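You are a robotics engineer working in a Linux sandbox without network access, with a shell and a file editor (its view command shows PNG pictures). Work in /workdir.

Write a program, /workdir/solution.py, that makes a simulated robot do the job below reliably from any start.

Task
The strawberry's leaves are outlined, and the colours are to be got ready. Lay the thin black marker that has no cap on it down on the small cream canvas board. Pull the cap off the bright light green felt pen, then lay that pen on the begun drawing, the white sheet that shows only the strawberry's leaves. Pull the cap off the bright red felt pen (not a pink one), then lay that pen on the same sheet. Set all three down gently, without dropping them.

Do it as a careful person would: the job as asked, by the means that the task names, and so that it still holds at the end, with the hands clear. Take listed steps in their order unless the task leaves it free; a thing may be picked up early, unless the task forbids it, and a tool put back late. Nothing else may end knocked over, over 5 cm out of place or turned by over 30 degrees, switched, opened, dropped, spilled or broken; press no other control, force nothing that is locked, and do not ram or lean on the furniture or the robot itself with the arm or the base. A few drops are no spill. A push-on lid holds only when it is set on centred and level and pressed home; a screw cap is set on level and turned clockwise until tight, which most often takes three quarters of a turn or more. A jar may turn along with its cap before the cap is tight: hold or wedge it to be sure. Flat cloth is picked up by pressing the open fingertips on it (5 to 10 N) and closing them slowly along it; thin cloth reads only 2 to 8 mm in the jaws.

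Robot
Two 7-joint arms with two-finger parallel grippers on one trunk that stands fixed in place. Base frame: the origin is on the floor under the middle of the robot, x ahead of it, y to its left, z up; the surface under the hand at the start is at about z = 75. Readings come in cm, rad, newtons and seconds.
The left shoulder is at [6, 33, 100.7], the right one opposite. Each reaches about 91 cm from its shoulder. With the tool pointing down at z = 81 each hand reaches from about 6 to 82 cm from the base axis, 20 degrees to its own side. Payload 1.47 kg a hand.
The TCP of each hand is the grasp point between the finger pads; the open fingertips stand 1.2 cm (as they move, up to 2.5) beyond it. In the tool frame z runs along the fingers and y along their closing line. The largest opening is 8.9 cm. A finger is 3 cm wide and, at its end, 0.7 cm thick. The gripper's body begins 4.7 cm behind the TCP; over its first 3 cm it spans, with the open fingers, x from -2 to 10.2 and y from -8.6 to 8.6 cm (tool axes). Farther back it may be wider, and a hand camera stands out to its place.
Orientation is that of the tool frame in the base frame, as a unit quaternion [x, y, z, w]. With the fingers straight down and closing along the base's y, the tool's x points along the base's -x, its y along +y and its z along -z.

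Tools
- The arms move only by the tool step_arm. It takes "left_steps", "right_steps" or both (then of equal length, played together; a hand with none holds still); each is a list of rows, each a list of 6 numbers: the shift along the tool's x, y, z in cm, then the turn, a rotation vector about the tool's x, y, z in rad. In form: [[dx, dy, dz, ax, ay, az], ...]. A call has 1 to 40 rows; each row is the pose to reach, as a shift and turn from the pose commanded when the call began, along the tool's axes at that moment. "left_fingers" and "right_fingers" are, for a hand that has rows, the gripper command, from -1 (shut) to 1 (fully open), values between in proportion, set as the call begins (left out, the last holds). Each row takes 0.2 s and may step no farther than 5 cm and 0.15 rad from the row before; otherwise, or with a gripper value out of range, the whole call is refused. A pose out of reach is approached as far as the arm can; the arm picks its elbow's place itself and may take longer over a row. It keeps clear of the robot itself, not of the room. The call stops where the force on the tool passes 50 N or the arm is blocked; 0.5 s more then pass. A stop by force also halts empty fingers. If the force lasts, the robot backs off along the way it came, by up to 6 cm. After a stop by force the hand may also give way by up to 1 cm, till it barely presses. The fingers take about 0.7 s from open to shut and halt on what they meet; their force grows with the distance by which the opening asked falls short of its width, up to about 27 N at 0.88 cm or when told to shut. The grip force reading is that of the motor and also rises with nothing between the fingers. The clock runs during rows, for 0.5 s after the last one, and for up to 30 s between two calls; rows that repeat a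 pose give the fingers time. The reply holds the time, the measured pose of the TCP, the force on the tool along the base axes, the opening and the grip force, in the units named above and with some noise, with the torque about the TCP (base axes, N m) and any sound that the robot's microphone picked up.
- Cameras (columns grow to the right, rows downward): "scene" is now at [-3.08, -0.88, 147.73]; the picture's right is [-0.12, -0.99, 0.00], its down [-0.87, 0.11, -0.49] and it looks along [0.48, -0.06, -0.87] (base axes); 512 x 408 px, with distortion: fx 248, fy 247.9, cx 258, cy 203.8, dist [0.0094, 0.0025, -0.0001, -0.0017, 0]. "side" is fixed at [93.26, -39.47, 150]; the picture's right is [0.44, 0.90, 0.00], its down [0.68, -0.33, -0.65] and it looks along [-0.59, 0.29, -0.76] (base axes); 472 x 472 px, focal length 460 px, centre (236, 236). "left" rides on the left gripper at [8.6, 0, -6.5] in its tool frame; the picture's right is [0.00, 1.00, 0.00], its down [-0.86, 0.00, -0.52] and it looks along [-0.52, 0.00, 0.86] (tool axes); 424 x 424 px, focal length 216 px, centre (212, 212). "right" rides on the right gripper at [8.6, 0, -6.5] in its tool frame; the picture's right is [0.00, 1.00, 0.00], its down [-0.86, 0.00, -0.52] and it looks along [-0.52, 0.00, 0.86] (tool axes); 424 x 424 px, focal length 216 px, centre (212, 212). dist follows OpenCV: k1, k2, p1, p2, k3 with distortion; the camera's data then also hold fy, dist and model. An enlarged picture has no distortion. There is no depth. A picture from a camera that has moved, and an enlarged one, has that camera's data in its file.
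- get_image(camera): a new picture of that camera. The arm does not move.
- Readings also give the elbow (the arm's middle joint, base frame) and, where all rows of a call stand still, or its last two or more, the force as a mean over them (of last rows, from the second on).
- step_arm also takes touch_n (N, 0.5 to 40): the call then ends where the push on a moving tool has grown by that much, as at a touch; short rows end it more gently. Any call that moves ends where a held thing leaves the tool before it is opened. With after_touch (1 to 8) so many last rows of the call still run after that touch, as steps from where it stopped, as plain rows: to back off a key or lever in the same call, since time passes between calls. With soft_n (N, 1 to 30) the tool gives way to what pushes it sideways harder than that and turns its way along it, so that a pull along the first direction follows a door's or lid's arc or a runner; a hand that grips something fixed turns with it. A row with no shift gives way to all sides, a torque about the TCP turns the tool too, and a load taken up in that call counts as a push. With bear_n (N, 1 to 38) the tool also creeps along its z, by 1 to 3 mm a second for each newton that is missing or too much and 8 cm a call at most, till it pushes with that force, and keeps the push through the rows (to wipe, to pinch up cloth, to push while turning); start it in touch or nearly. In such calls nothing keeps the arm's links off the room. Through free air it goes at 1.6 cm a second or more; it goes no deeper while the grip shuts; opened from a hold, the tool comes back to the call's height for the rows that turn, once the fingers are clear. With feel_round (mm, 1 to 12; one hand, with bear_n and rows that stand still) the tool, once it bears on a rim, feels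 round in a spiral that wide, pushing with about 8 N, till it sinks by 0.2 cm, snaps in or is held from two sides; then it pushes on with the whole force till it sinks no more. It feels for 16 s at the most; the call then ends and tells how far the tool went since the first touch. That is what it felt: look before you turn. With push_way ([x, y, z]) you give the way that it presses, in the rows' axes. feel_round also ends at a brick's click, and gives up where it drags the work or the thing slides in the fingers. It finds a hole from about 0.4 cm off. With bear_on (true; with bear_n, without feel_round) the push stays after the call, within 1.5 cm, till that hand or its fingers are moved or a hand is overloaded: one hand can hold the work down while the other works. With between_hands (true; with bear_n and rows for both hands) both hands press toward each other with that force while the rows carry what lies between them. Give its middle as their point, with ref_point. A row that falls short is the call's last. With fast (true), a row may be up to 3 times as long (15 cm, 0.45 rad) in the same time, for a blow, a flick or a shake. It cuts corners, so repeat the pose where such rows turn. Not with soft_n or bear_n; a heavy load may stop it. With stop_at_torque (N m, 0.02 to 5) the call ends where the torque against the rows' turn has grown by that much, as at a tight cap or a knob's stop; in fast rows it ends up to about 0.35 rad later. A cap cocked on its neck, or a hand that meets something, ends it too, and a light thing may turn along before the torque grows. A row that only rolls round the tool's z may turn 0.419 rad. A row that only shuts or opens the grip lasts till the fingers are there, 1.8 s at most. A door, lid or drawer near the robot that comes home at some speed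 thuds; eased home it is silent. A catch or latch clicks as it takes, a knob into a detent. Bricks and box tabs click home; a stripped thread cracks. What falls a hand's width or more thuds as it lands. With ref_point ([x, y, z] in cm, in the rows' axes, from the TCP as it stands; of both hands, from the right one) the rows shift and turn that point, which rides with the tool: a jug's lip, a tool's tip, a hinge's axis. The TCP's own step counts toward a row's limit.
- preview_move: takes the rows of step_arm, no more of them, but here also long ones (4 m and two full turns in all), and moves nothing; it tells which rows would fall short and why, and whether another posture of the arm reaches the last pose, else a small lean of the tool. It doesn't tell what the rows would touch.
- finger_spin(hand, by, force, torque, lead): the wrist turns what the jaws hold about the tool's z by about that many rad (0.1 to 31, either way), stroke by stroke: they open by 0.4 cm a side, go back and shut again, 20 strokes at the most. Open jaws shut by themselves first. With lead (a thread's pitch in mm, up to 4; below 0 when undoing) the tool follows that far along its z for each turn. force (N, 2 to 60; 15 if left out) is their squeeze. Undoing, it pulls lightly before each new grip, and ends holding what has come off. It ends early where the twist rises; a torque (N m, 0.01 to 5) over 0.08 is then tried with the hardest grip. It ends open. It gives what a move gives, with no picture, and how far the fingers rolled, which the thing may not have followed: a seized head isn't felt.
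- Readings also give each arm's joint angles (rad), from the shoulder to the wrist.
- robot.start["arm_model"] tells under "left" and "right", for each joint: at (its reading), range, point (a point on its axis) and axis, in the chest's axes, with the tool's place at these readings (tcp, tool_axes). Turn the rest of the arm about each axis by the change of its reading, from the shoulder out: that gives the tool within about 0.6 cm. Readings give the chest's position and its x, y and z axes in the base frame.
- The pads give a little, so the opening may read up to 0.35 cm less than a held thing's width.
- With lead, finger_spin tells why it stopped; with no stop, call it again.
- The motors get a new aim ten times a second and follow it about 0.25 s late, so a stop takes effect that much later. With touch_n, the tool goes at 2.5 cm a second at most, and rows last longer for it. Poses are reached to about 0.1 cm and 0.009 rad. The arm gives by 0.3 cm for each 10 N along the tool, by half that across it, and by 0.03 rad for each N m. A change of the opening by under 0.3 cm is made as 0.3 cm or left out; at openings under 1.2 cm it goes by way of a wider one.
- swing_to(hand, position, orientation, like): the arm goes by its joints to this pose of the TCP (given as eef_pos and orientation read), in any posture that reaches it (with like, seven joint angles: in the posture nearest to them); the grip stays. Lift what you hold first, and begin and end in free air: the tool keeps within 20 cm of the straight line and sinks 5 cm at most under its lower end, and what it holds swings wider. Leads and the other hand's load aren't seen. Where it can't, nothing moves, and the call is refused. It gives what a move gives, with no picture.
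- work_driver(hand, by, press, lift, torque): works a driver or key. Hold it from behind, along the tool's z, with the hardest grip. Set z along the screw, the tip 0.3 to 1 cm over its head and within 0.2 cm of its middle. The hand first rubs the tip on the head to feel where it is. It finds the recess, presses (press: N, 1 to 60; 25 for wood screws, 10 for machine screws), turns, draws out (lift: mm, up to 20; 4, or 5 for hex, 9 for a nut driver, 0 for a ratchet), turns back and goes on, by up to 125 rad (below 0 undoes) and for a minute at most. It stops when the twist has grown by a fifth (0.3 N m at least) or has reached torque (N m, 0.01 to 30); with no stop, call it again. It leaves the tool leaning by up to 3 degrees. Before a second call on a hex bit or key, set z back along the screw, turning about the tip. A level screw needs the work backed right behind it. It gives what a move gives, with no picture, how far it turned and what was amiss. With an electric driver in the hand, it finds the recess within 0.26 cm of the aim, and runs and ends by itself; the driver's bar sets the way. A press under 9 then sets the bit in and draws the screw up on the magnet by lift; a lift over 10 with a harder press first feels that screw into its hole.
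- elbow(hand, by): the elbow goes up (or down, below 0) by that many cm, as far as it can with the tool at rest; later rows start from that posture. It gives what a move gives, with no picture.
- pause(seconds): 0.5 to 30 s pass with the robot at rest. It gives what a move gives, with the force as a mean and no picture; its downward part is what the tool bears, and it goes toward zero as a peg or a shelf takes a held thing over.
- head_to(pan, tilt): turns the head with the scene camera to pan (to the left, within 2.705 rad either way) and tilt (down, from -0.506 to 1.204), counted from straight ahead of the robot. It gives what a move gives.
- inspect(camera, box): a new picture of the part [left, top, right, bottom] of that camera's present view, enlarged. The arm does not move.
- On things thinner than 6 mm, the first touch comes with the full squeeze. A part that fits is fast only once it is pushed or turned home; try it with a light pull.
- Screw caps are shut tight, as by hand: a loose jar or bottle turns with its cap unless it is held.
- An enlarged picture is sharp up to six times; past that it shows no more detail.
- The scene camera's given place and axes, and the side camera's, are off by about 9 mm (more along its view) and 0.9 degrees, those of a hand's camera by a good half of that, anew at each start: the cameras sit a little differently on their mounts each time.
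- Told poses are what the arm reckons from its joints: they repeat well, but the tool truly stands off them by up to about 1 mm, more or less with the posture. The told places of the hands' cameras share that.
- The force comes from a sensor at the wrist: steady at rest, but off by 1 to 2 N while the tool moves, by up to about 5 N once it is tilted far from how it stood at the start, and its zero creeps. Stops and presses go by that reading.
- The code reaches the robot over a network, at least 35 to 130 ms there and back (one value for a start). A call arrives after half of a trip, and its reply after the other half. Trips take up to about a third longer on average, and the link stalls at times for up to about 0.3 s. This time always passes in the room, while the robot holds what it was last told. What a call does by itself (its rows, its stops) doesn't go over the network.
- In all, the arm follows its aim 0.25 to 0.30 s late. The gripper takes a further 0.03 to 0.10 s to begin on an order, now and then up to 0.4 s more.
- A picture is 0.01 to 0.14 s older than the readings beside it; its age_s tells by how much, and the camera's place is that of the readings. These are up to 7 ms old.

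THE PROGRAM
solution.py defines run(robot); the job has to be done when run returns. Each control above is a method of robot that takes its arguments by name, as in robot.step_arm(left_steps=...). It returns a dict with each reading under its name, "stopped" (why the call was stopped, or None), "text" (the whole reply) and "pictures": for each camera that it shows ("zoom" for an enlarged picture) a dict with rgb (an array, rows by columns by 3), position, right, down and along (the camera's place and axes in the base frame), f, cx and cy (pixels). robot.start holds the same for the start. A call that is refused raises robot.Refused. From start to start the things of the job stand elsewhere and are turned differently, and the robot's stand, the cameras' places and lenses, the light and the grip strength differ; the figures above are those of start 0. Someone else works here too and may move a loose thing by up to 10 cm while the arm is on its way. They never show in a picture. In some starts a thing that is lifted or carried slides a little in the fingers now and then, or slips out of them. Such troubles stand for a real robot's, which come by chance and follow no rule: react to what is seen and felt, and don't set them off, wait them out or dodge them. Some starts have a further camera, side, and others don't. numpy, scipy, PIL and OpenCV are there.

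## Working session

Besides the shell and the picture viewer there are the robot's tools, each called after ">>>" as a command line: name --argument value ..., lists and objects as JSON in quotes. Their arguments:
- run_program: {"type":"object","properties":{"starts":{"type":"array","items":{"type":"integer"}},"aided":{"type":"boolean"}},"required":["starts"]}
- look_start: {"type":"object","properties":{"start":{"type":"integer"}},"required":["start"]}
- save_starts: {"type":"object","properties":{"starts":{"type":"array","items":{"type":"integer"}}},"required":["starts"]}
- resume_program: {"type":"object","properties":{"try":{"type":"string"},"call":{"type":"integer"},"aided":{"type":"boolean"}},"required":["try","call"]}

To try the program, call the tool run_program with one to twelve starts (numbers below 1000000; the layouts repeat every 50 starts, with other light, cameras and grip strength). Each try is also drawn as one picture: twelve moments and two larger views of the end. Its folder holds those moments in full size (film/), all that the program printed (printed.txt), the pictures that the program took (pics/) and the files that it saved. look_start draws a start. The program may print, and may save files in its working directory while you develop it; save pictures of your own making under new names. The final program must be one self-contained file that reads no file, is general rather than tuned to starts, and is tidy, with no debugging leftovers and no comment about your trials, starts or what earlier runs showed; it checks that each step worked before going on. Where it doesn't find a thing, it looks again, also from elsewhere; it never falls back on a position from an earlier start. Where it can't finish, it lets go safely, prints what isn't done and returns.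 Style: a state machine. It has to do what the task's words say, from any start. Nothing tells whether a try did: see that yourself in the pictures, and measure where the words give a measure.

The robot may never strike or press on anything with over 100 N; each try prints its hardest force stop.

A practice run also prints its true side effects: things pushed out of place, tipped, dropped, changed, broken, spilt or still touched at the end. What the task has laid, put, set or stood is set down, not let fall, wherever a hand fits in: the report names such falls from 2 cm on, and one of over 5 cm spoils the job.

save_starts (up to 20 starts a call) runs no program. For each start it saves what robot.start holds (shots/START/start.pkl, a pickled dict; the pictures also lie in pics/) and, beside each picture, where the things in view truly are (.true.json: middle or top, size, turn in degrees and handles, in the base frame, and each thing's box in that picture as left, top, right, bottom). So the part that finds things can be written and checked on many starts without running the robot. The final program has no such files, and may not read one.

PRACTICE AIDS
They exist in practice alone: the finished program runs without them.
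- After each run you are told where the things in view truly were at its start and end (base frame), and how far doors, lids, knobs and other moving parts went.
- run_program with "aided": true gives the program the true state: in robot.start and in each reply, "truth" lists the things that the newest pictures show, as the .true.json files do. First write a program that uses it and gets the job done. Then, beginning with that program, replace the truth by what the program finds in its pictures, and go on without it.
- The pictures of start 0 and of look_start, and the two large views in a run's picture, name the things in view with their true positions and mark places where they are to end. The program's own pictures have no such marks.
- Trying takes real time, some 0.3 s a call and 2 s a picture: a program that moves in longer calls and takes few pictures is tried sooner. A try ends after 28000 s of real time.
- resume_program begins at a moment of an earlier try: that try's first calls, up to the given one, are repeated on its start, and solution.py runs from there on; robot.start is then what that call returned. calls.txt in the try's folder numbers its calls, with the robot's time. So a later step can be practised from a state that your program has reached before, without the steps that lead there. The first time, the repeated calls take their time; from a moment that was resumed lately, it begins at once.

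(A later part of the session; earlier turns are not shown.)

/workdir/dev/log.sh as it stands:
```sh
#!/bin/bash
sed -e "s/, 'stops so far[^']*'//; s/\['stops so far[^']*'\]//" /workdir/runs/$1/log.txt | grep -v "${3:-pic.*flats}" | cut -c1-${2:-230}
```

```bash
cd /workdir/dev && ./log.sh 012_start27 300 zzzz | sed 's/q\[[^]]*\]//' | cut -c1-200 | head -62
```

```text
== survey 
     6.4 swing r n0 (32.19,-59.15) h17.01 y-45 l0 gap 8.87 F[-0.2, 0.1, -0.4]  
    10.0 swing l n0 (32.13,59.14) h17.00 y45 l-0 gap 8.87 F[0.0, -0.2, 0.0]  
  pic3 flats canvas board []
  pic4 flats canvas board [('(39.80,30.93) a77.0 L', [True, True, True, True]), ('(51.97,41.79) a88.0 L', [False, True, True, True]), ('(63.56,60.91) a-85.0 ', [True, False, True, True]), ('(52.45,59.
  pic3 rod black marker (65.44,-6.55) a52.5 L11.86 w1.15
== make_plan black marker
== approach black marker
    16.4 step_ r n24 (65.30,-6.52) h8.98 y53 l0 gap 8.87 F[0.0, 0.0, -0.1]  
  pic5 rod black marker (65.37,-7.69) a52.1 L11.74 w0.95
== pick_up black marker
    17.8 step_ r n1 (65.25,-6.46) h9.01 y53 l-0 gap 3.32 F[-0.2, -0.1, -0.1]  
    19.2 step_ r n4 (65.44,-7.74) h1.97 y52 l0 gap 3.32 F[-0.6, 0.4, -0.1]  
    22.1 step_ r n12 (65.33,-7.63) h0.28 y52 l-0 gap 3.32 F[-0.5, -0.1, 0.0]  
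    23.3 step_ r n1 (65.32,-7.63) h0.28 y52 l-0 gap 1.0 F[-0.4, 0.1, -0.1]  
    24.5 step_ r n3 (65.35,-7.69) h3.07 y52 l-0 gap 1.0 F[0.0, 0.1, 0.0]  
== carry black marker
    27.7 step_ r n13 (36.94,-18.03) h2.95 y0 l-0 gap 1.0 F[-0.3, 0.0, 0.1]  
== set_down black marker
    28.7 step_ r n2 (37.08,-18.06) h2.25 y0 l-0 gap 1.0 F[-0.1, 0.2, 0.0]  
    31.9 step_ r n13 (37.04,-17.97) h0.42 y0 l-0 gap 1.0 F[0.1, 0.1, 0.1]  
    32.9 step_ r n1 (37.04,-17.97) h0.42 y0 l-0 gap 2.31 F[0.0, 0.3, 0.1]  
    34.3 step_ r n4 (36.94,-17.96) h9.00 y0 l-0 gap 2.31 F[-0.5, -0.1, -0.4]  
== survey black marker
    35.6 step_ r n1 (37.01,-17.92) h9.03 y0 l-0 gap 8.87 F[-0.3, 0.1, 0.2]  
    39.0 step_ r n14 (32.19,-59.20) h17.00 y-45 l0 gap 8.87 F[-0.4, 0.2, -0.1]  
  pic7 flats canvas board []
  pic8 flats canvas board [('(39.77,29.91) a77.0 L', [True, True, True, True]), ('(51.99,40.66) a88.0 L', [False, True, True, True])]
  pic7 rod black marker (36.70,-18.14) a1.5 L11.59 w0.85
== make_plan black marker
== approach black marker
    43.4 step_ l n16 (54.08,27.27) h12.87 y23 l-0 gap 8.87 F[0.1, 0.3, -0.1]  
    47.3 step_ l n16 (36.82,-18.20) h9.11 y2 l0 gap 8.87 F[-0.2, 0.0, 0.1]  
  pic9 rod black marker (37.02,-18.70) a0.9 L12.96 w0.95
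== pick_up black marker
    48.8 step_ l n1 (36.80,-18.23) h9.07 y2 l0 gap 3.28 F[0.1, -0.2, -0.2]  
    50.2 step_ l n4 (37.07,-18.73) h2.07 y1 l0 gap 3.28 F[0.2, -0.1, 0.3]  
    53.4 step_ l n13 (36.97,-18.69) h0.21 y1 l0 gap 3.28 F[0.1, -0.2, 0.0]  
    54.6 step_ l n1 (36.97,-18.68) h0.20 y1 l0 gap 1.0 F[0.2, -0.1, 0.0]  
    55.8 step_ l n3 (37.02,-18.69) h3.04 y1 l0 gap 1.0 F[0.2, -0.1, -0.1]  
== carry black marker
    61.3 step_ l n25 (39.47,29.95) h2.96 y77 l0 gap 1.0 F[0.1, -0.3, -0.2]  
  pic10 flats canvas board []
    64.5 step_ l n12 (39.26,39.74) h2.95 y12 l0 gap 1.0 F[0.1, -0.2, 0.0]  
  pic12 flats canvas board [('(39.99,29.33) a77.0 L', [True, True, True, True]), ('(52.33,40.12) a88.0 L', [False, True, True, True])]
    67.6 step_ l n12 (40.11,29.35) h3.05 y77 l0 gap 1.0 F[0.0, -0.2, 0.0]  
  pic13 flats canvas board []
    70.8 step_ l n12 (39.19,39.81) h3.01 y12 l0 gap 1.0 F[0.1, -0.3, -0.2]  
  pic15 flats canvas board [('(39.99,29.33) a77.0 L', [True, True, True, True])]
    74.0 step_ l n12 (40.05,29.29) h2.99 y77 l0 gap 1.0 F[0.1, -0.1, -0.1]  
  pic16 flats canvas board []
    77.1 step_ l n12 (39.23,39.78) h2.93 y12 l0 gap 1.0 F[0.2, -0.4, -0.2]  
  pic18 flats canvas board [('(39.99,29.33) a77.0 L', [True, True, True, True])]
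    80.3 step_ l n12 (40.04,29.34) h3.03 y77 l-0 gap 1.0 F[0.1, -0.1, -0.2]  
  pic19 flats canvas board []
    83.5 step_ l n12 (39.25,39.82) h2.99 y12 l0 gap 1.0 F[0.3, -0.1, -0.2]  
  pic21 flats canvas board [('(39.99,29.33) a77.0 L', [True, True, True, True])]
    86.6 step_ l n12 (40.04,29.34) h2.97 y77 l-0 gap 1.0 F[0.3, 0.0, -0.1]  
  pic22 flats canvas board []
    89.8 step_ l n12 (39.31,39.75) h3.02 y12 l0 gap 1.0 F[0.4, -0.1, -0.2]  
  pic24 flats canvas board [('(39.99,29.33) a77.0 L', [True, True, True, True]), ('(52.27,40.21) a88.0 L', [False, True, True, True])]
CARRY: no place was found for the black marker
```

```bash
cd /workdir/dev && cat p1.py
```

```text
"""Lay the bare marker on the canvas board, then uncap the green and the red pen and lay them on the drawing.

The head camera finds things and the hand cameras fix their places just before each grip. A cap is pulled off with
the pen lying on the desk, one hand on each end. Lengths are in cm and angles in rad, in the robot's base frame.
"""
from dataclasses import dataclass, replace
from enum import Enum, auto
from math import atan2, ceil, cos, pi, radians, sin, sqrt
from typing import Callable

import cv2
import numpy as np
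from scipy import ndimage
from scipy.spatial.transform import Rotation

DESK_Z = 75.0
FULL_GAP = 8.9
FINGER_WIDTH = 3.0
FINGER_THICKNESS = 0.7
FINGER_LINK = 5.5
LABEL_LENGTH = 3.2


# ---------------------------------------------------------------------------------------------------------- geometry

def heading(angle):
    return np.array([cos(angle), sin(angle)])


def wrap(angle, period=2 * pi):
    return (angle + period / 2) % period - period / 2


def distance(a, b):
    return float(np.linalg.norm(np.subtract(a, b)))


def tip_reach(gap):
    """How far the fingertips stand beyond the TCP: they swing forward on their links as they close."""
    return sqrt(FINGER_LINK ** 2 - (gap / 2 - 0.9) ** 2) - 3.0


@dataclass(frozen=True)
class Box:
    """A rectangle on the desk, with its length along `angle`."""
    centre: np.ndarray
    angle: float
    length: float
    width: float

    @property
    def axes(self):
        return np.array([heading(self.angle), heading(self.angle + pi / 2)])

    def point(self, along, across=0.0):
        return self.centre + np.array([along, across]) @ self.axes

    def ends(self):
        return np.array([self.point(-self.length / 2), self.point(self.length / 2)])

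    def grown(self, along, across):
        return replace(self, length=self.length + 2 * along, width=self.width + 2 * across)

    def flanks(self, gap, thickness):
        """The two strips that run along the box at this distance from it."""
        return [Box(self.point(0, side * (self.width / 2 + gap + thickness / 2)), self.angle, self.length, thickness)
                for side in (-1, 1)]

    def rim(self, gap, thickness):
        crosswise = Box(self.centre, self.angle + pi / 2, self.width, self.length)
        return self.flanks(gap, thickness) + crosswise.flanks(gap, thickness)

    def depth(self, points):
        """How far each point lies inside the outline; below zero outside."""
        local = np.abs((np.asarray(points) - self.centre) @ self.axes.T)
        return np.minimum(self.length / 2 - local[..., 0], self.width / 2 - local[..., 1])

    def grid(self, cell):
        """Points that cover the box: columns run along it, rows across it."""
        counts = [2 * round(size / cell / 2) + 1 for size in (self.length, self.width)]
        along, across = np.meshgrid(*[(np.arange(n) - n // 2) * cell for n in counts])
        return self.centre + np.stack([along, across], -1) @ self.axes


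def square(centre, side):
    return Box(np.asarray(centre, float), 0.0, side, side)


# ----------------------------------------------------------------------------------------------------------- colours
# Each test takes red, green and blue as parts of the picture's usual brightness.

def is_greenish(r, g, b):
    return (g > 1.15 * r) & (g - b > 0.22) & (g > 0.3)


def is_bright_green(r, g, b):
    return (g > 1.45 * r) & (g > 2.0 * b) & (g > 0.35)


def is_reddish(r, g, b):
    return (r - g > 0.25) & (g < 0.6 * r) & (b - g < 0.3 * (r - g))


def is_bright_red(r, g, b):
    return (r > 2.7 * g) & (r > 3.6 * b) & (r > 0.35)


def is_darker_than_around(r, g, b):
    top, low = np.max([r, g, b], 0), np.min([r, g, b], 0)
    return (top < 0.44 * np.percentile(top, 75)) & (top - low < 0.25)


def is_black(r, g, b):
    top, low = np.max([r, g, b], 0), np.min([r, g, b], 0)
    return (top < 0.33) & (top - low < 0.15)


def is_pale(r, g, b):
    top, low = np.max([r, g, b], 0), np.min([r, g, b], 0)
    return (top > 0.33) & (low > 0.52 * top)


def is_desk(r, g, b):
    return (g > 0.6 * r) & (g < 1.1 * r) & (b < 0.52 * r) & (r > 0.25)


def is_ground(r, g, b):
    return is_desk(r, g, b) | is_pale(r, g, b)


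@dataclass(frozen=True)
class Kind:
    """What a thing looks like: its colour, its outline and the height at which that outline is seen.

    A pen or marker also has the purer colour of its parts without gloss or print, the range of its seen length, and
    the part of each flank that must be free to tell it from a stripe in a row of other pens."""
    name: str
    colour: Callable
    length: float
    width: float
    height: float
    pure_colour: Callable = None
    lengths: tuple = ()
    free_flank: float = 0.0


MARKER = Kind("black marker", is_darker_than_around, 11.6, 1.0, 0.5, is_black, (10.3, 13.3), 0.5)
GREEN_PEN = Kind("green pen", is_greenish, 13.8, 1.3, 0.65, is_bright_green, (11.8, 16.2))
RED_PEN = replace(GREEN_PEN, name="red pen", colour=is_reddish, pure_colour=is_bright_red)
BOARD = Kind("canvas board", is_pale, 15.0, 10.0, 0.4)
SHEET = Kind("begun drawing", is_pale, 29.7, 21.0, 0.05)


# ---------------------------------------------------------------------------------------------------------- pictures

class Picture:
    """One camera picture that can be sampled at places on the desk."""

    def __init__(self, data):
        self.data = data
        self.position = np.array(data["position"], float)
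        self.axes = np.array([data["right"], data["down"], data["along"]], float)
        rgb = cv2.GaussianBlur(data["rgb"].astype(np.float32), (0, 0), 0.6)
        self.rgb = rgb / np.percentile(rgb.max(2), 65)
        self.usable = np.ones(rgb.shape[:2], np.uint8)

    def project(self, points):
        """Pixels (column, row) of points in space; far outside the picture for points behind the camera."""
        local = (np.asarray(points, float) - self.position) @ self.axes.T
        ahead = local[..., 2] > 0.1
        x, y = (local[..., i] / np.where(ahead, local[..., 2], 1.0) for i in (0, 1))
        k1, k2, p1, p2, k3 = self.data.get("dist", np.zeros(5))
        r2 = x * x + y * y
        radial = 1 + r2 * (k1 + r2 * (k2 + r2 * k3))
        x, y = (x * radial + 2 * p1 * x * y + p2 * (r2 + 2 * x * x),
                y * radial + 2 * p2 * x * y + p1 * (r2 + 2 * y * y))
        pixels = np.stack([self.data["cx"] + self.data["f"] * x,
                           self.data["cy"] + self.data.get("fy", self.data["f"]) * y], -1)
        return np.where(ahead[..., None], pixels.clip(-1e4, 1e4), -1e4)

    def sample(self, points, height):
        """Colours at a grid of desk points, and which of the points are in view."""
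        lifted = np.concatenate([points, np.full(points.shape[:-1] + (1,), DESK_Z + height)], -1)
        pixels = (self.project(lifted) - 0.5).astype(np.float32)
        rgb = cv2.remap(self.rgb, pixels, None, cv2.INTER_LINEAR, borderMode=cv2.BORDER_REPLICATE)
        return np.moveaxis(rgb, -1, 0), cv2.remap(self.usable, pixels, None, cv2.INTER_NEAREST) > 0

    def match(self, points, height, colour):
        rgb, seen = self.sample(points, height)
        return colour(*rgb) & seen, seen

    def share(self, box, colour, height=0.0):
        """The part of the box's visible area that has the colour."""
        hit, seen = self.match(box.grid(0.15), height, colour)
        return hit.sum() / max(seen.sum(), 1)

    def is_clear(self, box, colour):
        """Whether nothing thicker than a drawn line shows in the box that is not of the colour."""
        hit, seen = self.match(box.grid(0.15), 0.0, colour)
        return not ndimage.binary_opening(seen & ~hit, np.ones((4, 4))).any()

    def mask_gripper(self, tcp, tool, gap):
        """Leave out the part of a hand camera's picture that the fingers, their links and the palm fill."""
        tip, inner = tip_reach(gap), gap / 2 - 0.15
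        finger = [(inner, tip + 0.25), (inner + 1.15, tip + 0.25), (inner + 1.7, tip - 3.6), (inner, tip - 6.5)]
        link = [(inner + 0.3, tip - 3.2), (inner + 2.2, tip - 3.2), (inner + 5.5, -4.5), (inner - 1.0, -4.5)]
        palm = [(-8.6, -3.6), (8.6, -3.6), (8.6, -5.0), (-8.6, -5.0)]
        for outline in (finger, link, palm):
            for side in (-1, 1):
                corners = np.array([(x, side * y, z) for y, z in outline for x in (-1.7, 1.7)])
                pixels = self.project(tcp + corners @ tool.T).astype(np.int32)
                cv2.fillConvexPoly(self.usable, cv2.convexHull(pixels), 0)


class HandEye:
    """Corrects a hand camera's stated place by where its pictures show the wide open fingertips."""

    def __init__(self):
        self.brightest = None
        self.offset = np.zeros(3)

    def picture(self, data, tcp, tool, gap):
        picture = Picture(data)
        if gap > FULL_GAP - 0.15:
            self._learn(picture, tcp, tool, gap)
        picture.position += tool @ self.offset
        picture.mask_gripper(tcp, tool, gap)
        return picture

    def _learn(self, picture, tcp, tool, gap):
        light = picture.rgb.max(2)
        self.brightest = light if self.brightest is None else np.maximum(self.brightest, light)
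        span = gap + FINGER_THICKNESS
        tips = tcp + np.array([(FINGER_WIDTH / 2, side * span / 2, tip_reach(gap)) for side in (-1, 1)]) @ tool.T
        found = [self._fingertip(pixel) for pixel in picture.project(tips)]
        if any(pixel is None for pixel in found) or abs(found[0][1] - found[1][1]) > 7:
            return
        rays = (np.array(found) - [picture.data["cx"], picture.data["cy"]]) / picture.data["f"]
        middle = np.append(rays.mean(0), 1.0) * span / distance(*rays)
        offset = tool.T @ (tips.mean(0) - middle @ picture.axes - picture.position)
        if np.linalg.norm(offset) < 1.6:
            self.offset = offset

    def _fingertip(self, expected, radius=32):
        """The middle of the dark finger's top edge near the expected pixel."""
        left, top = (int(v) - radius for v in expected)
        dark = self.brightest[top:top + 2 * radius, left:left + 2 * radius] < 0.6
        labels, _ = ndimage.label(ndimage.binary_opening(dark, np.ones((3, 8))))
        at_bottom = labels[-1][labels[-1] > 0]
        if not at_bottom.size:
            return None
        finger = labels == np.bincount(at_bottom).argmax()
        row = int(finger.any(1).argmax())
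        if not 0 < row < 2 * radius - 6 or finger[row + 2].sum() > 24:
            return None
        return np.array([left + np.nonzero(finger[row + 1:row + 4])[1].mean() + 0.5, top + row])


# ---------------------------------------------------------------------------------------------------- finding things

def best_fits(picture, kind, area, cell, angles, count=1):
    """The places in the area where the kind's outline is best filled with its colour and least surrounded by it."""
    reach = np.hypot(area.length, area.width) + np.hypot(kind.length, kind.width) + 4
    points = square(area.centre, reach).grid(cell)
    hit, seen = picture.match(points, kind.height, kind.colour)
    layers = np.dstack([hit, seen, area.depth(points) >= 0]).astype(np.float32)
    middle = len(points) // 2
    inner = tuple(2 * round(size / cell / 2 - 0.5) + 1 for size in (kind.length, kind.width))
    outer = tuple(n + 2 * round(1.2 / cell) for n in inner)
    off_centre = np.hypot(*(np.indices(hit.shape) - middle)) * cell
    fits = []
    for angle in angles:
        turn = cv2.getRotationMatrix2D((middle, middle), np.degrees(angle), 1.0)
        hits, seens, allowed = cv2.split(cv2.warpAffine(layers, turn, hit.shape))
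        inside, around, visible = (cv2.boxFilter(layer, -1, size, normalize=False)
                                   for layer, size in ((hits, inner), (hits, outer), (seens, inner)))
        score = (2 * inside - visible - (around - inside)) / np.prod(inner) - 2e-4 * off_centre
        score[allowed < 0.5] = -1.0
        for _ in range(count):
            row, column = np.unravel_index(score.argmax(), score.shape)
            centre = Box(area.centre, angle, 0, 0).point((column - middle) * cell, (row - middle) * cell)
            fits.append((float(score[row, column]), Box(centre, angle, kind.length, kind.width)))
            cv2.ellipse(score, (int(column), int(row)), inner, 0, 0, 360, -1.0, -1)
    chosen = []
    for score, box in sorted(fits, key=lambda fit: -fit[0]):
        if score > -0.3 and all(other.grown(0, 0.7).depth(box.centre) < 0 for other in chosen):
            chosen.append(box)
    return chosen[:count]


def seen_sides(picture, kind, box):
    """For each side in view, whether the colour steps across it; none unless the box has the kind's colour and
    stands out boldly on two sides."""
    filled, seen = picture.match(box.grown(-0.6, -0.6).grid(0.25), kind.height, kind.colour)
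    if seen.mean() < 0.3 or filled.sum() < 0.78 * seen.sum():
        return []
    steps = []
    for strips in zip(box.rim(-1.1, 0.5), box.rim(0.6, 0.5)):
        (inner, seen_inner), (outer, seen_outer) = (picture.sample(strip.grid(0.25), kind.height) for strip in strips)
        seen = seen_inner & seen_outer
        if seen.mean() > 0.3:
            steps.append(float(np.median((np.abs(inner - outer).max(0) / (inner.max(0) + 0.01))[seen])))
    return [step > 0.09 for step in steps] if sum(step > 0.35 for step in steps) >= 2 else []


def find_flats(picture, kind, area):
    """Boards or sheets of the kind's size that show three edges or more, best first, each with its seen sides."""
    found = []
    for rough in best_fits(picture, kind, area, 0.5, np.radians(np.arange(0, 180, 4)), count=8):
        angles = rough.angle + np.radians(np.arange(-4, 4.1, 1))
        found += [(box, seen_sides(picture, kind, box))
                  for box in best_fits(picture, kind, square(rough.centre, 2.0), 0.15, angles)]
    return [(box, sides) for box, sides in found if sum(sides) >= 3]


def find_board(picture, area, least_sides=4):
    """The board in the area, or None; of several that fit, the one with most of the bare desk round it."""
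    boards = [box for box, sides in find_flats(picture, BOARD, area) if all(sides) and len(sides) >= least_sides]
    return max(boards, key=lambda box: sum(picture.share(strip, is_desk) for strip in box.rim(0.6, 1.0)), default=None)


def column_spans(hit):
    """For each column, the middle row of what is hit in it and how many rows that spans."""
    low, high = hit.argmax(0), len(hit) - 1 - hit[::-1].argmax(0)
    return (low + high) / 2, np.where(hit.any(0), high - low + 1, 0)


def bridged(line, gap):
    return ndimage.binary_closing(line, np.ones(round(gap)))


def trace_rod(picture, kind, rough, cell=0.05):
    """The axis, ends and thickness of a pen that lies about where `rough` is, or None unless all of it shows."""
    box = rough
    for slack in (0.7, 0.4):
        strip = replace(box, length=kind.length + 9, width=kind.width + 2 * slack)
        hit, seen = picture.match(strip.grid(cell), kind.height, kind.colour)
        rows, columns = hit.shape
        covered = hit.sum(0) * cell >= 0.2
        within = np.abs(np.arange(columns) - columns // 2) * cell < box.length / 2
        runs, count = ndimage.label(bridged(covered, 0.6 / cell) | bridged(covered & within, LABEL_LENGTH / cell))
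        if not count:
            return None
        run = np.nonzero(runs == np.bincount(runs)[1:].argmax() + 1)[0]
        middles, spans = column_spans(hit)
        widths = spans * cell
        full = run[np.abs(widths[run] - np.percentile(widths[run], 65)) < 0.2]
        if len(full) * cell < 4:
            return None
        slope, offset = np.polyfit(full - columns // 2, middles[full] - rows // 2, 1)
        middle = (run[0] + run[-1]) / 2 - columns // 2
        box = Box(strip.point(middle * cell, (offset + slope * middle) * cell), strip.angle + np.arctan(slope),
                  len(run) * cell, float(np.median(widths[full])))
    if not seen[rows // 2, max(run[0] - 6, 0):run[-1] + 7].all():
        return None
    # Seen at a slant, the top of a blunt end reaches past the true end.
    sight = (box.ends() - picture.position[:2]) @ heading(box.angle) * [-1, 1]
    excess = kind.height * sight.clip(0) / (picture.position[2] - DESK_Z - kind.height)
    return replace(box, centre=box.point((excess[0] - excess[1]) / 2), length=box.length - excess.sum())


def find_rod(picture, kind, area):
    """The marker or pen of this kind in the area, or None; of several, the purest in colour that lies most apart."""
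    best, best_score = None, 0.0
    for rough in best_fits(picture, kind, area, 0.25, np.radians(np.arange(0, 180, 5)), count=4):
        rod = trace_rod(picture, kind, rough)
        if rod is None or not (kind.lengths[0] < rod.length < kind.lengths[1] and 0.65 < rod.width / kind.width < 2.0):
            continue
        purity = picture.share(rod, kind.pure_colour, kind.height)
        apart = min(picture.share(flank, is_ground, kind.height) for flank in rod.flanks(0.4, 0.6))
        if purity > 0.25 and apart >= kind.free_flank and purity + apart > best_score:
            best, best_score = rod, purity + apart
    return best


def is_capped(picture, kind, rod, cell=0.05):
    """A capped pen is blunt at both ends; a bare one runs out in a thin nose."""
    ends = [Box(end, rod.angle, 1.8, 2.0) for end in rod.grown(-1.1, 0).ends()]
    widths = [column_spans(picture.match(end.grid(cell), kind.height, kind.colour)[0])[1].mean() for end in ends]
    return bool(min(widths) > 0.76 * max(widths))


def ink_extent(picture, sheet, cell=0.08):
    """The size of the line drawing on a sheet, leaving out things that lie on it; zero for a blank sheet."""
    rgb, seen = picture.sample(sheet.grown(-1.2, -1.2).grid(cell), 0.0)
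    grey = rgb.mean(0)
    paper = ndimage.grey_closing(grey, size=round(2.2 / cell))
    solid = ndimage.binary_opening(is_darker_than_around(*rgb) | ~is_pale(*rgb) | ~seen, np.ones((5, 5)))
    ink = (grey < 0.8 * paper) & ~ndimage.binary_dilation(solid, iterations=round(1.4 / cell))
    if ink.sum() * cell ** 2 < 0.5:
        return 0.0
    return float(np.ptp(np.percentile(np.argwhere(ink), [3, 97], axis=0), axis=0).max() * cell)
```

```bash
cd /workdir/dev && cat p2.py
```

```text
# ------------------------------------------------------------------------------------------------------------- arms

class Setback(Exception):
    """A step did not come out as it should."""


@dataclass(frozen=True)
class Pose:
    """A hand pose by its fingertips: their place, the height of their lowest corner over the desk, the direction of
    the camera's side of the hand, and how far the wrist leans to that side."""
    place: np.ndarray
    height: float
    yaw: float
    lean: float = 0.0

    TIP = 2.45

    @classmethod
    def of(cls, tcp, tool):
        lean = -np.arcsin(tool[2, 0])
        tip = tcp + cls.TIP * tool[:, 2]
        return cls(tip[:2], tip[2] - DESK_Z - FINGER_WIDTH / 2 * abs(sin(lean)), atan2(tool[1, 0], tool[0, 0]), lean)

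    @property
    def tool(self):
        level, down = np.append(heading(self.yaw), 0.0), np.array([0.0, 0.0, -1.0])
        return np.column_stack([level * cos(self.lean) + down * sin(self.lean), np.cross(down, level),
                                down * cos(self.lean) - level * sin(self.lean)])

    @property
    def tcp(self):
        tip_z = DESK_Z + self.height + FINGER_WIDTH / 2 * abs(sin(self.lean))
        return np.append(self.place, tip_z) - self.TIP * self.tool[:, 2]

    def at(self, height):
        return replace(self, height=height)

    def moved(self, shift):
        return replace(self, place=self.place + shift)


class Link:
    """The robot, with its newest readings."""

    def __init__(self, robot):
        self.robot = robot
        self.readings = dict(robot.start)

    def call(self, control, **arguments):
        try:
            reply = getattr(self.robot, control)(**arguments)
        except self.robot.Refused as refusal:
            raise Setback(f"{control} was refused: {refusal}") from refusal
        self.readings.update(reply)
        return reply


class Arm:
    """One arm with its gripper and camera."""
    # The right elbow is kept out to the side, so that the left hand has room to work under that forearm.
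    REST_JOINTS = {"right": [-2.55, 0.9, 2.04, 2.35, -0.8, 1.38, 0.67], "left": [-0.7, -0.3, 0.0, 2.4, 0.0, 1.0, 0.1]}
    REST_HEIGHT = 17.0
    WRIST_BEHIND_TCP = 24.7

    def __init__(self, link, name):
        self.link, self.name = link, name
        self.side = 1 if name == "left" else -1
        shoulder = np.add(link.readings["arm_model"][name]["point"][1], link.readings["chest position"])
        self.shoulder, self.shoulder_z = shoulder[:2], shoulder[2]
        self.rest = self.polar(37.0, self.side * pi / 4, self.REST_HEIGHT)
        self.aim = self.measured
        self.shut = False
        self.eye = HandEye()
        if name in link.readings["pictures"]:
            self.eye.picture(link.readings["pictures"][name], *self.measured, self.gap)

    @property
    def measured(self):
        readings = self.link.readings
        return (np.array(readings[f"{self.name}_eef_pos"], float),
                Rotation.from_quat(readings[f"{self.name}_orientation"]).as_matrix())

    @property
    def pose(self):
        return Pose.of(*self.aim)

    @property
    def gap(self):
        return self.link.readings[f"{self.name}_finger_gap"]

    def holds(self, kind):
        return self.shut and kind.width - 0.4 < self.gap < kind.width + 0.45

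    def look(self):
        data = self.link.call("get_image", camera=self.name)["pictures"][self.name]
        return self.eye.picture(data, *self.measured, self.gap)

    # Reach

    def polar(self, radius, bearing, height, twist=0.0, lean=0.0):
        return Pose(self.shoulder + radius * heading(bearing), height, bearing + twist, lean)

    def bearing(self, place):
        return atan2(*(place - self.shoulder)[::-1])

    def twist(self, pose):
        """How far the hand is rolled from having its camera on the side away from the shoulder."""
        return wrap(pose.yaw - self.bearing(pose.place))

    def over(self, box, height, lean=0.0):
        """The pose over the box's middle, along it, that rolls the wrist least."""
        bearing = self.bearing(box.centre)
        return Pose(box.centre, height, bearing + wrap(box.angle - bearing, pi), lean)

    def reaches(self, pose):
        wrist = pose.tcp - self.WRIST_BEHIND_TCP * pose.tool[:, 2]
        return (25.0 < distance(wrist[:2], self.shoulder) and 25.0 < distance(pose.place, self.shoulder)
                and distance(wrist, [*self.shoulder, self.shoulder_z]) < 69.5 and abs(self.twist(pose)) < radians(150))

    def arc(self, start, end, parts):
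        """Poses on the way round the shoulder, on which the wrist never rolls through its stop."""
        first, last = (np.array([distance(pose.place, self.shoulder), self.bearing(pose.place), pose.height,
                                 self.twist(pose), pose.lean]) for pose in (start, end))
        return [self.polar(*(first + part * (last - first))) for part in parts]

    @staticmethod
    def line(start, end, parts):
        """Poses on the straight way."""
        return [Pose(start.place + part * (end.place - start.place), start.height + part * (end.height - start.height),
                     start.yaw + part * wrap(end.yaw - start.yaw), start.lean + part * (end.lean - start.lean))
                for part in parts]

    def rows(self, poses):
        tcp, tool = self.aim
        return [[*(tool.T @ (pose.tcp - tcp)), *Rotation.from_matrix(tool.T @ pose.tool).as_rotvec()] for pose in poses]

    # Motion

    def _step(self, poses, **options):
        """Play the poses as rows, and tell whether the call ran to its end."""
        reply = self.link.call("step_arm", **{f"{self.name}_steps": self.rows(poses)}, **options)
        tcp, tool = self.measured
        off_aim = Rotation.from_matrix(tool.T @ poses[-1].tool).magnitude() > 0.02
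        self.aim = (tcp, tool if off_aim else poses[-1].tool)
        return not reply["stopped"]

    def travel(self, goal, step=3.5, straight=False):
        """Move through free air, starting and ending softly."""
        way = self.line if straight else self.arc
        probes = way(self.pose, goal, np.linspace(0, 1, 21))
        count = 20 * max(max(distance(a.tcp, b.tcp) / step, Rotation.from_matrix(a.tool.T @ b.tool).magnitude() / 0.1)
                         for a, b in zip(probes, probes[1:]))
        legs = max(1, ceil(count / 26))
        for leg in range(legs, 0, -1):
            times = np.linspace(0, 1, max(2, ceil(count / legs)) + 1)[1:]
            poses = way(self.pose, goal, (times - 0.35 * np.sin(2 * pi * times) / (2 * pi)) / leg)
            if not self._step(poses) or distance(self.measured[0], poses[-1].tcp) > 0.8:
                raise Setback(f"the {self.name} hand did not get to {np.round(goal.place)}")

    def swing(self, goal, joints):
        """Go to the goal in the posture nearest to these joint angles."""
        self.link.call("swing_to", hand=self.name, position=list(goal.tcp), like=joints,
                       orientation=list(Rotation.from_matrix(goal.tool).as_quat()))
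        self.aim = self.measured
        if distance(self.aim[0], goal.tcp) > 0.8:
            raise Setback(f"the {self.name} hand did not swing to {np.round(goal.place)}")

    def feel(self, goal, force, step):
        """Creep straight toward the goal, and tell whether something pushed back on the way."""
        count = int(np.clip(ceil(distance(self.pose.tcp, goal.tcp) / step), 1, 40))
        return not self._step(self.line(self.pose, goal, np.linspace(0, 1, count + 1)[1:]), touch_n=force)

    def lower(self, goal):
        """Come down to the goal, slowly at the last, and tell whether something was touched before."""
        if self.pose.height > goal.height + 2.1:
            self.travel(goal.at(goal.height + 1.8), step=2.0)
        return self.feel(goal, force=3.0, step=0.15)

    def rise(self, height):
        if self.pose.height < height - 0.3:
            self.travel(self.pose.at(height), step=2.5)

    def fingers(self, gap):
        """Open to the gap, or shut on what is there for a gap of zero."""
        self.shut = gap == 0
        self._step([self.pose], **{f"{self.name}_fingers": min(1.0, 2 * gap / FULL_GAP - 1)})

    def go_to_rest(self):
        """Open the hand and take it to its own side, clear of the head camera's view and of the other arm."""
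        if self.pose.height < 8.0:
            self.rise(9.0)
        if self.gap < FULL_GAP - 0.15:
            self.fingers(FULL_GAP)
        if distance(self.pose.tcp, self.rest.tcp) > 1.0:
            if abs(self.twist(self.pose)) < radians(150):
                self.travel(self.rest)
            else:
                self._draw_back()
        joints, wanted = self.link.readings[f"{self.name}_joint angles"], self.REST_JOINTS[self.name]
        if np.abs(np.subtract(joints, wanted)).max() > 0.3 or distance(self.pose.tcp, self.rest.tcp) > 1.0:
            self.swing(self.rest, wanted)

    def _draw_back(self):
        """Come nearer to the shoulder without rolling the wrist, so that a swing starts far from the room."""
        pose = self.pose
        radius = min(distance(pose.place, self.shoulder), 46.0)
        goal = self.polar(radius, self.bearing(pose.place), max(pose.height, self.REST_HEIGHT), self.twist(pose))
        count = ceil(distance(pose.tcp, goal.tcp) / 3.5)
        if count > 1:
            self._step(self.arc(pose, goal, np.linspace(0, 1, count + 1)[1:]))


class Head:
    """The scene camera, turned to the desk, with its stated place corrected by what the hand cameras find."""
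    GREATEST_ERROR = 5.5

    def __init__(self, link):
        self.link = link
        link.call("head_to", pan=0.0, tilt=0.95)
        self.wide = Picture(link.call("get_image", camera="scene")["pictures"]["scene"])
        self.offset = np.zeros(2)

    def correct(self, miss):
        if np.linalg.norm(self.offset + miss) < self.GREATEST_ERROR:
            self.offset = self.offset + miss

    def close_up(self, area):
        """An enlarged picture that takes in the area."""
        corners = [[*area.point(a * area.length / 2, b * area.width / 2) - self.offset, DESK_Z]
                   for a in (-1, 1) for b in (-1, 1)]
        pixels = self.wide.project(corners)
        size = np.array(self.wide.rgb.shape[1::-1], float)
        half = size / 2 * np.clip((np.ptp(pixels, axis=0) / size).max(), 1 / 6, 1)
        middle = np.clip((pixels.min(0) + pixels.max(0)) / 2, half, size - half)
        box = [int(v) for v in (*(middle - half), *(middle + half))]
        picture = Picture(self.link.call("inspect", camera="scene", box=box)["pictures"]["zoom"])
        picture.position[:2] += self.offset
        return picture
```

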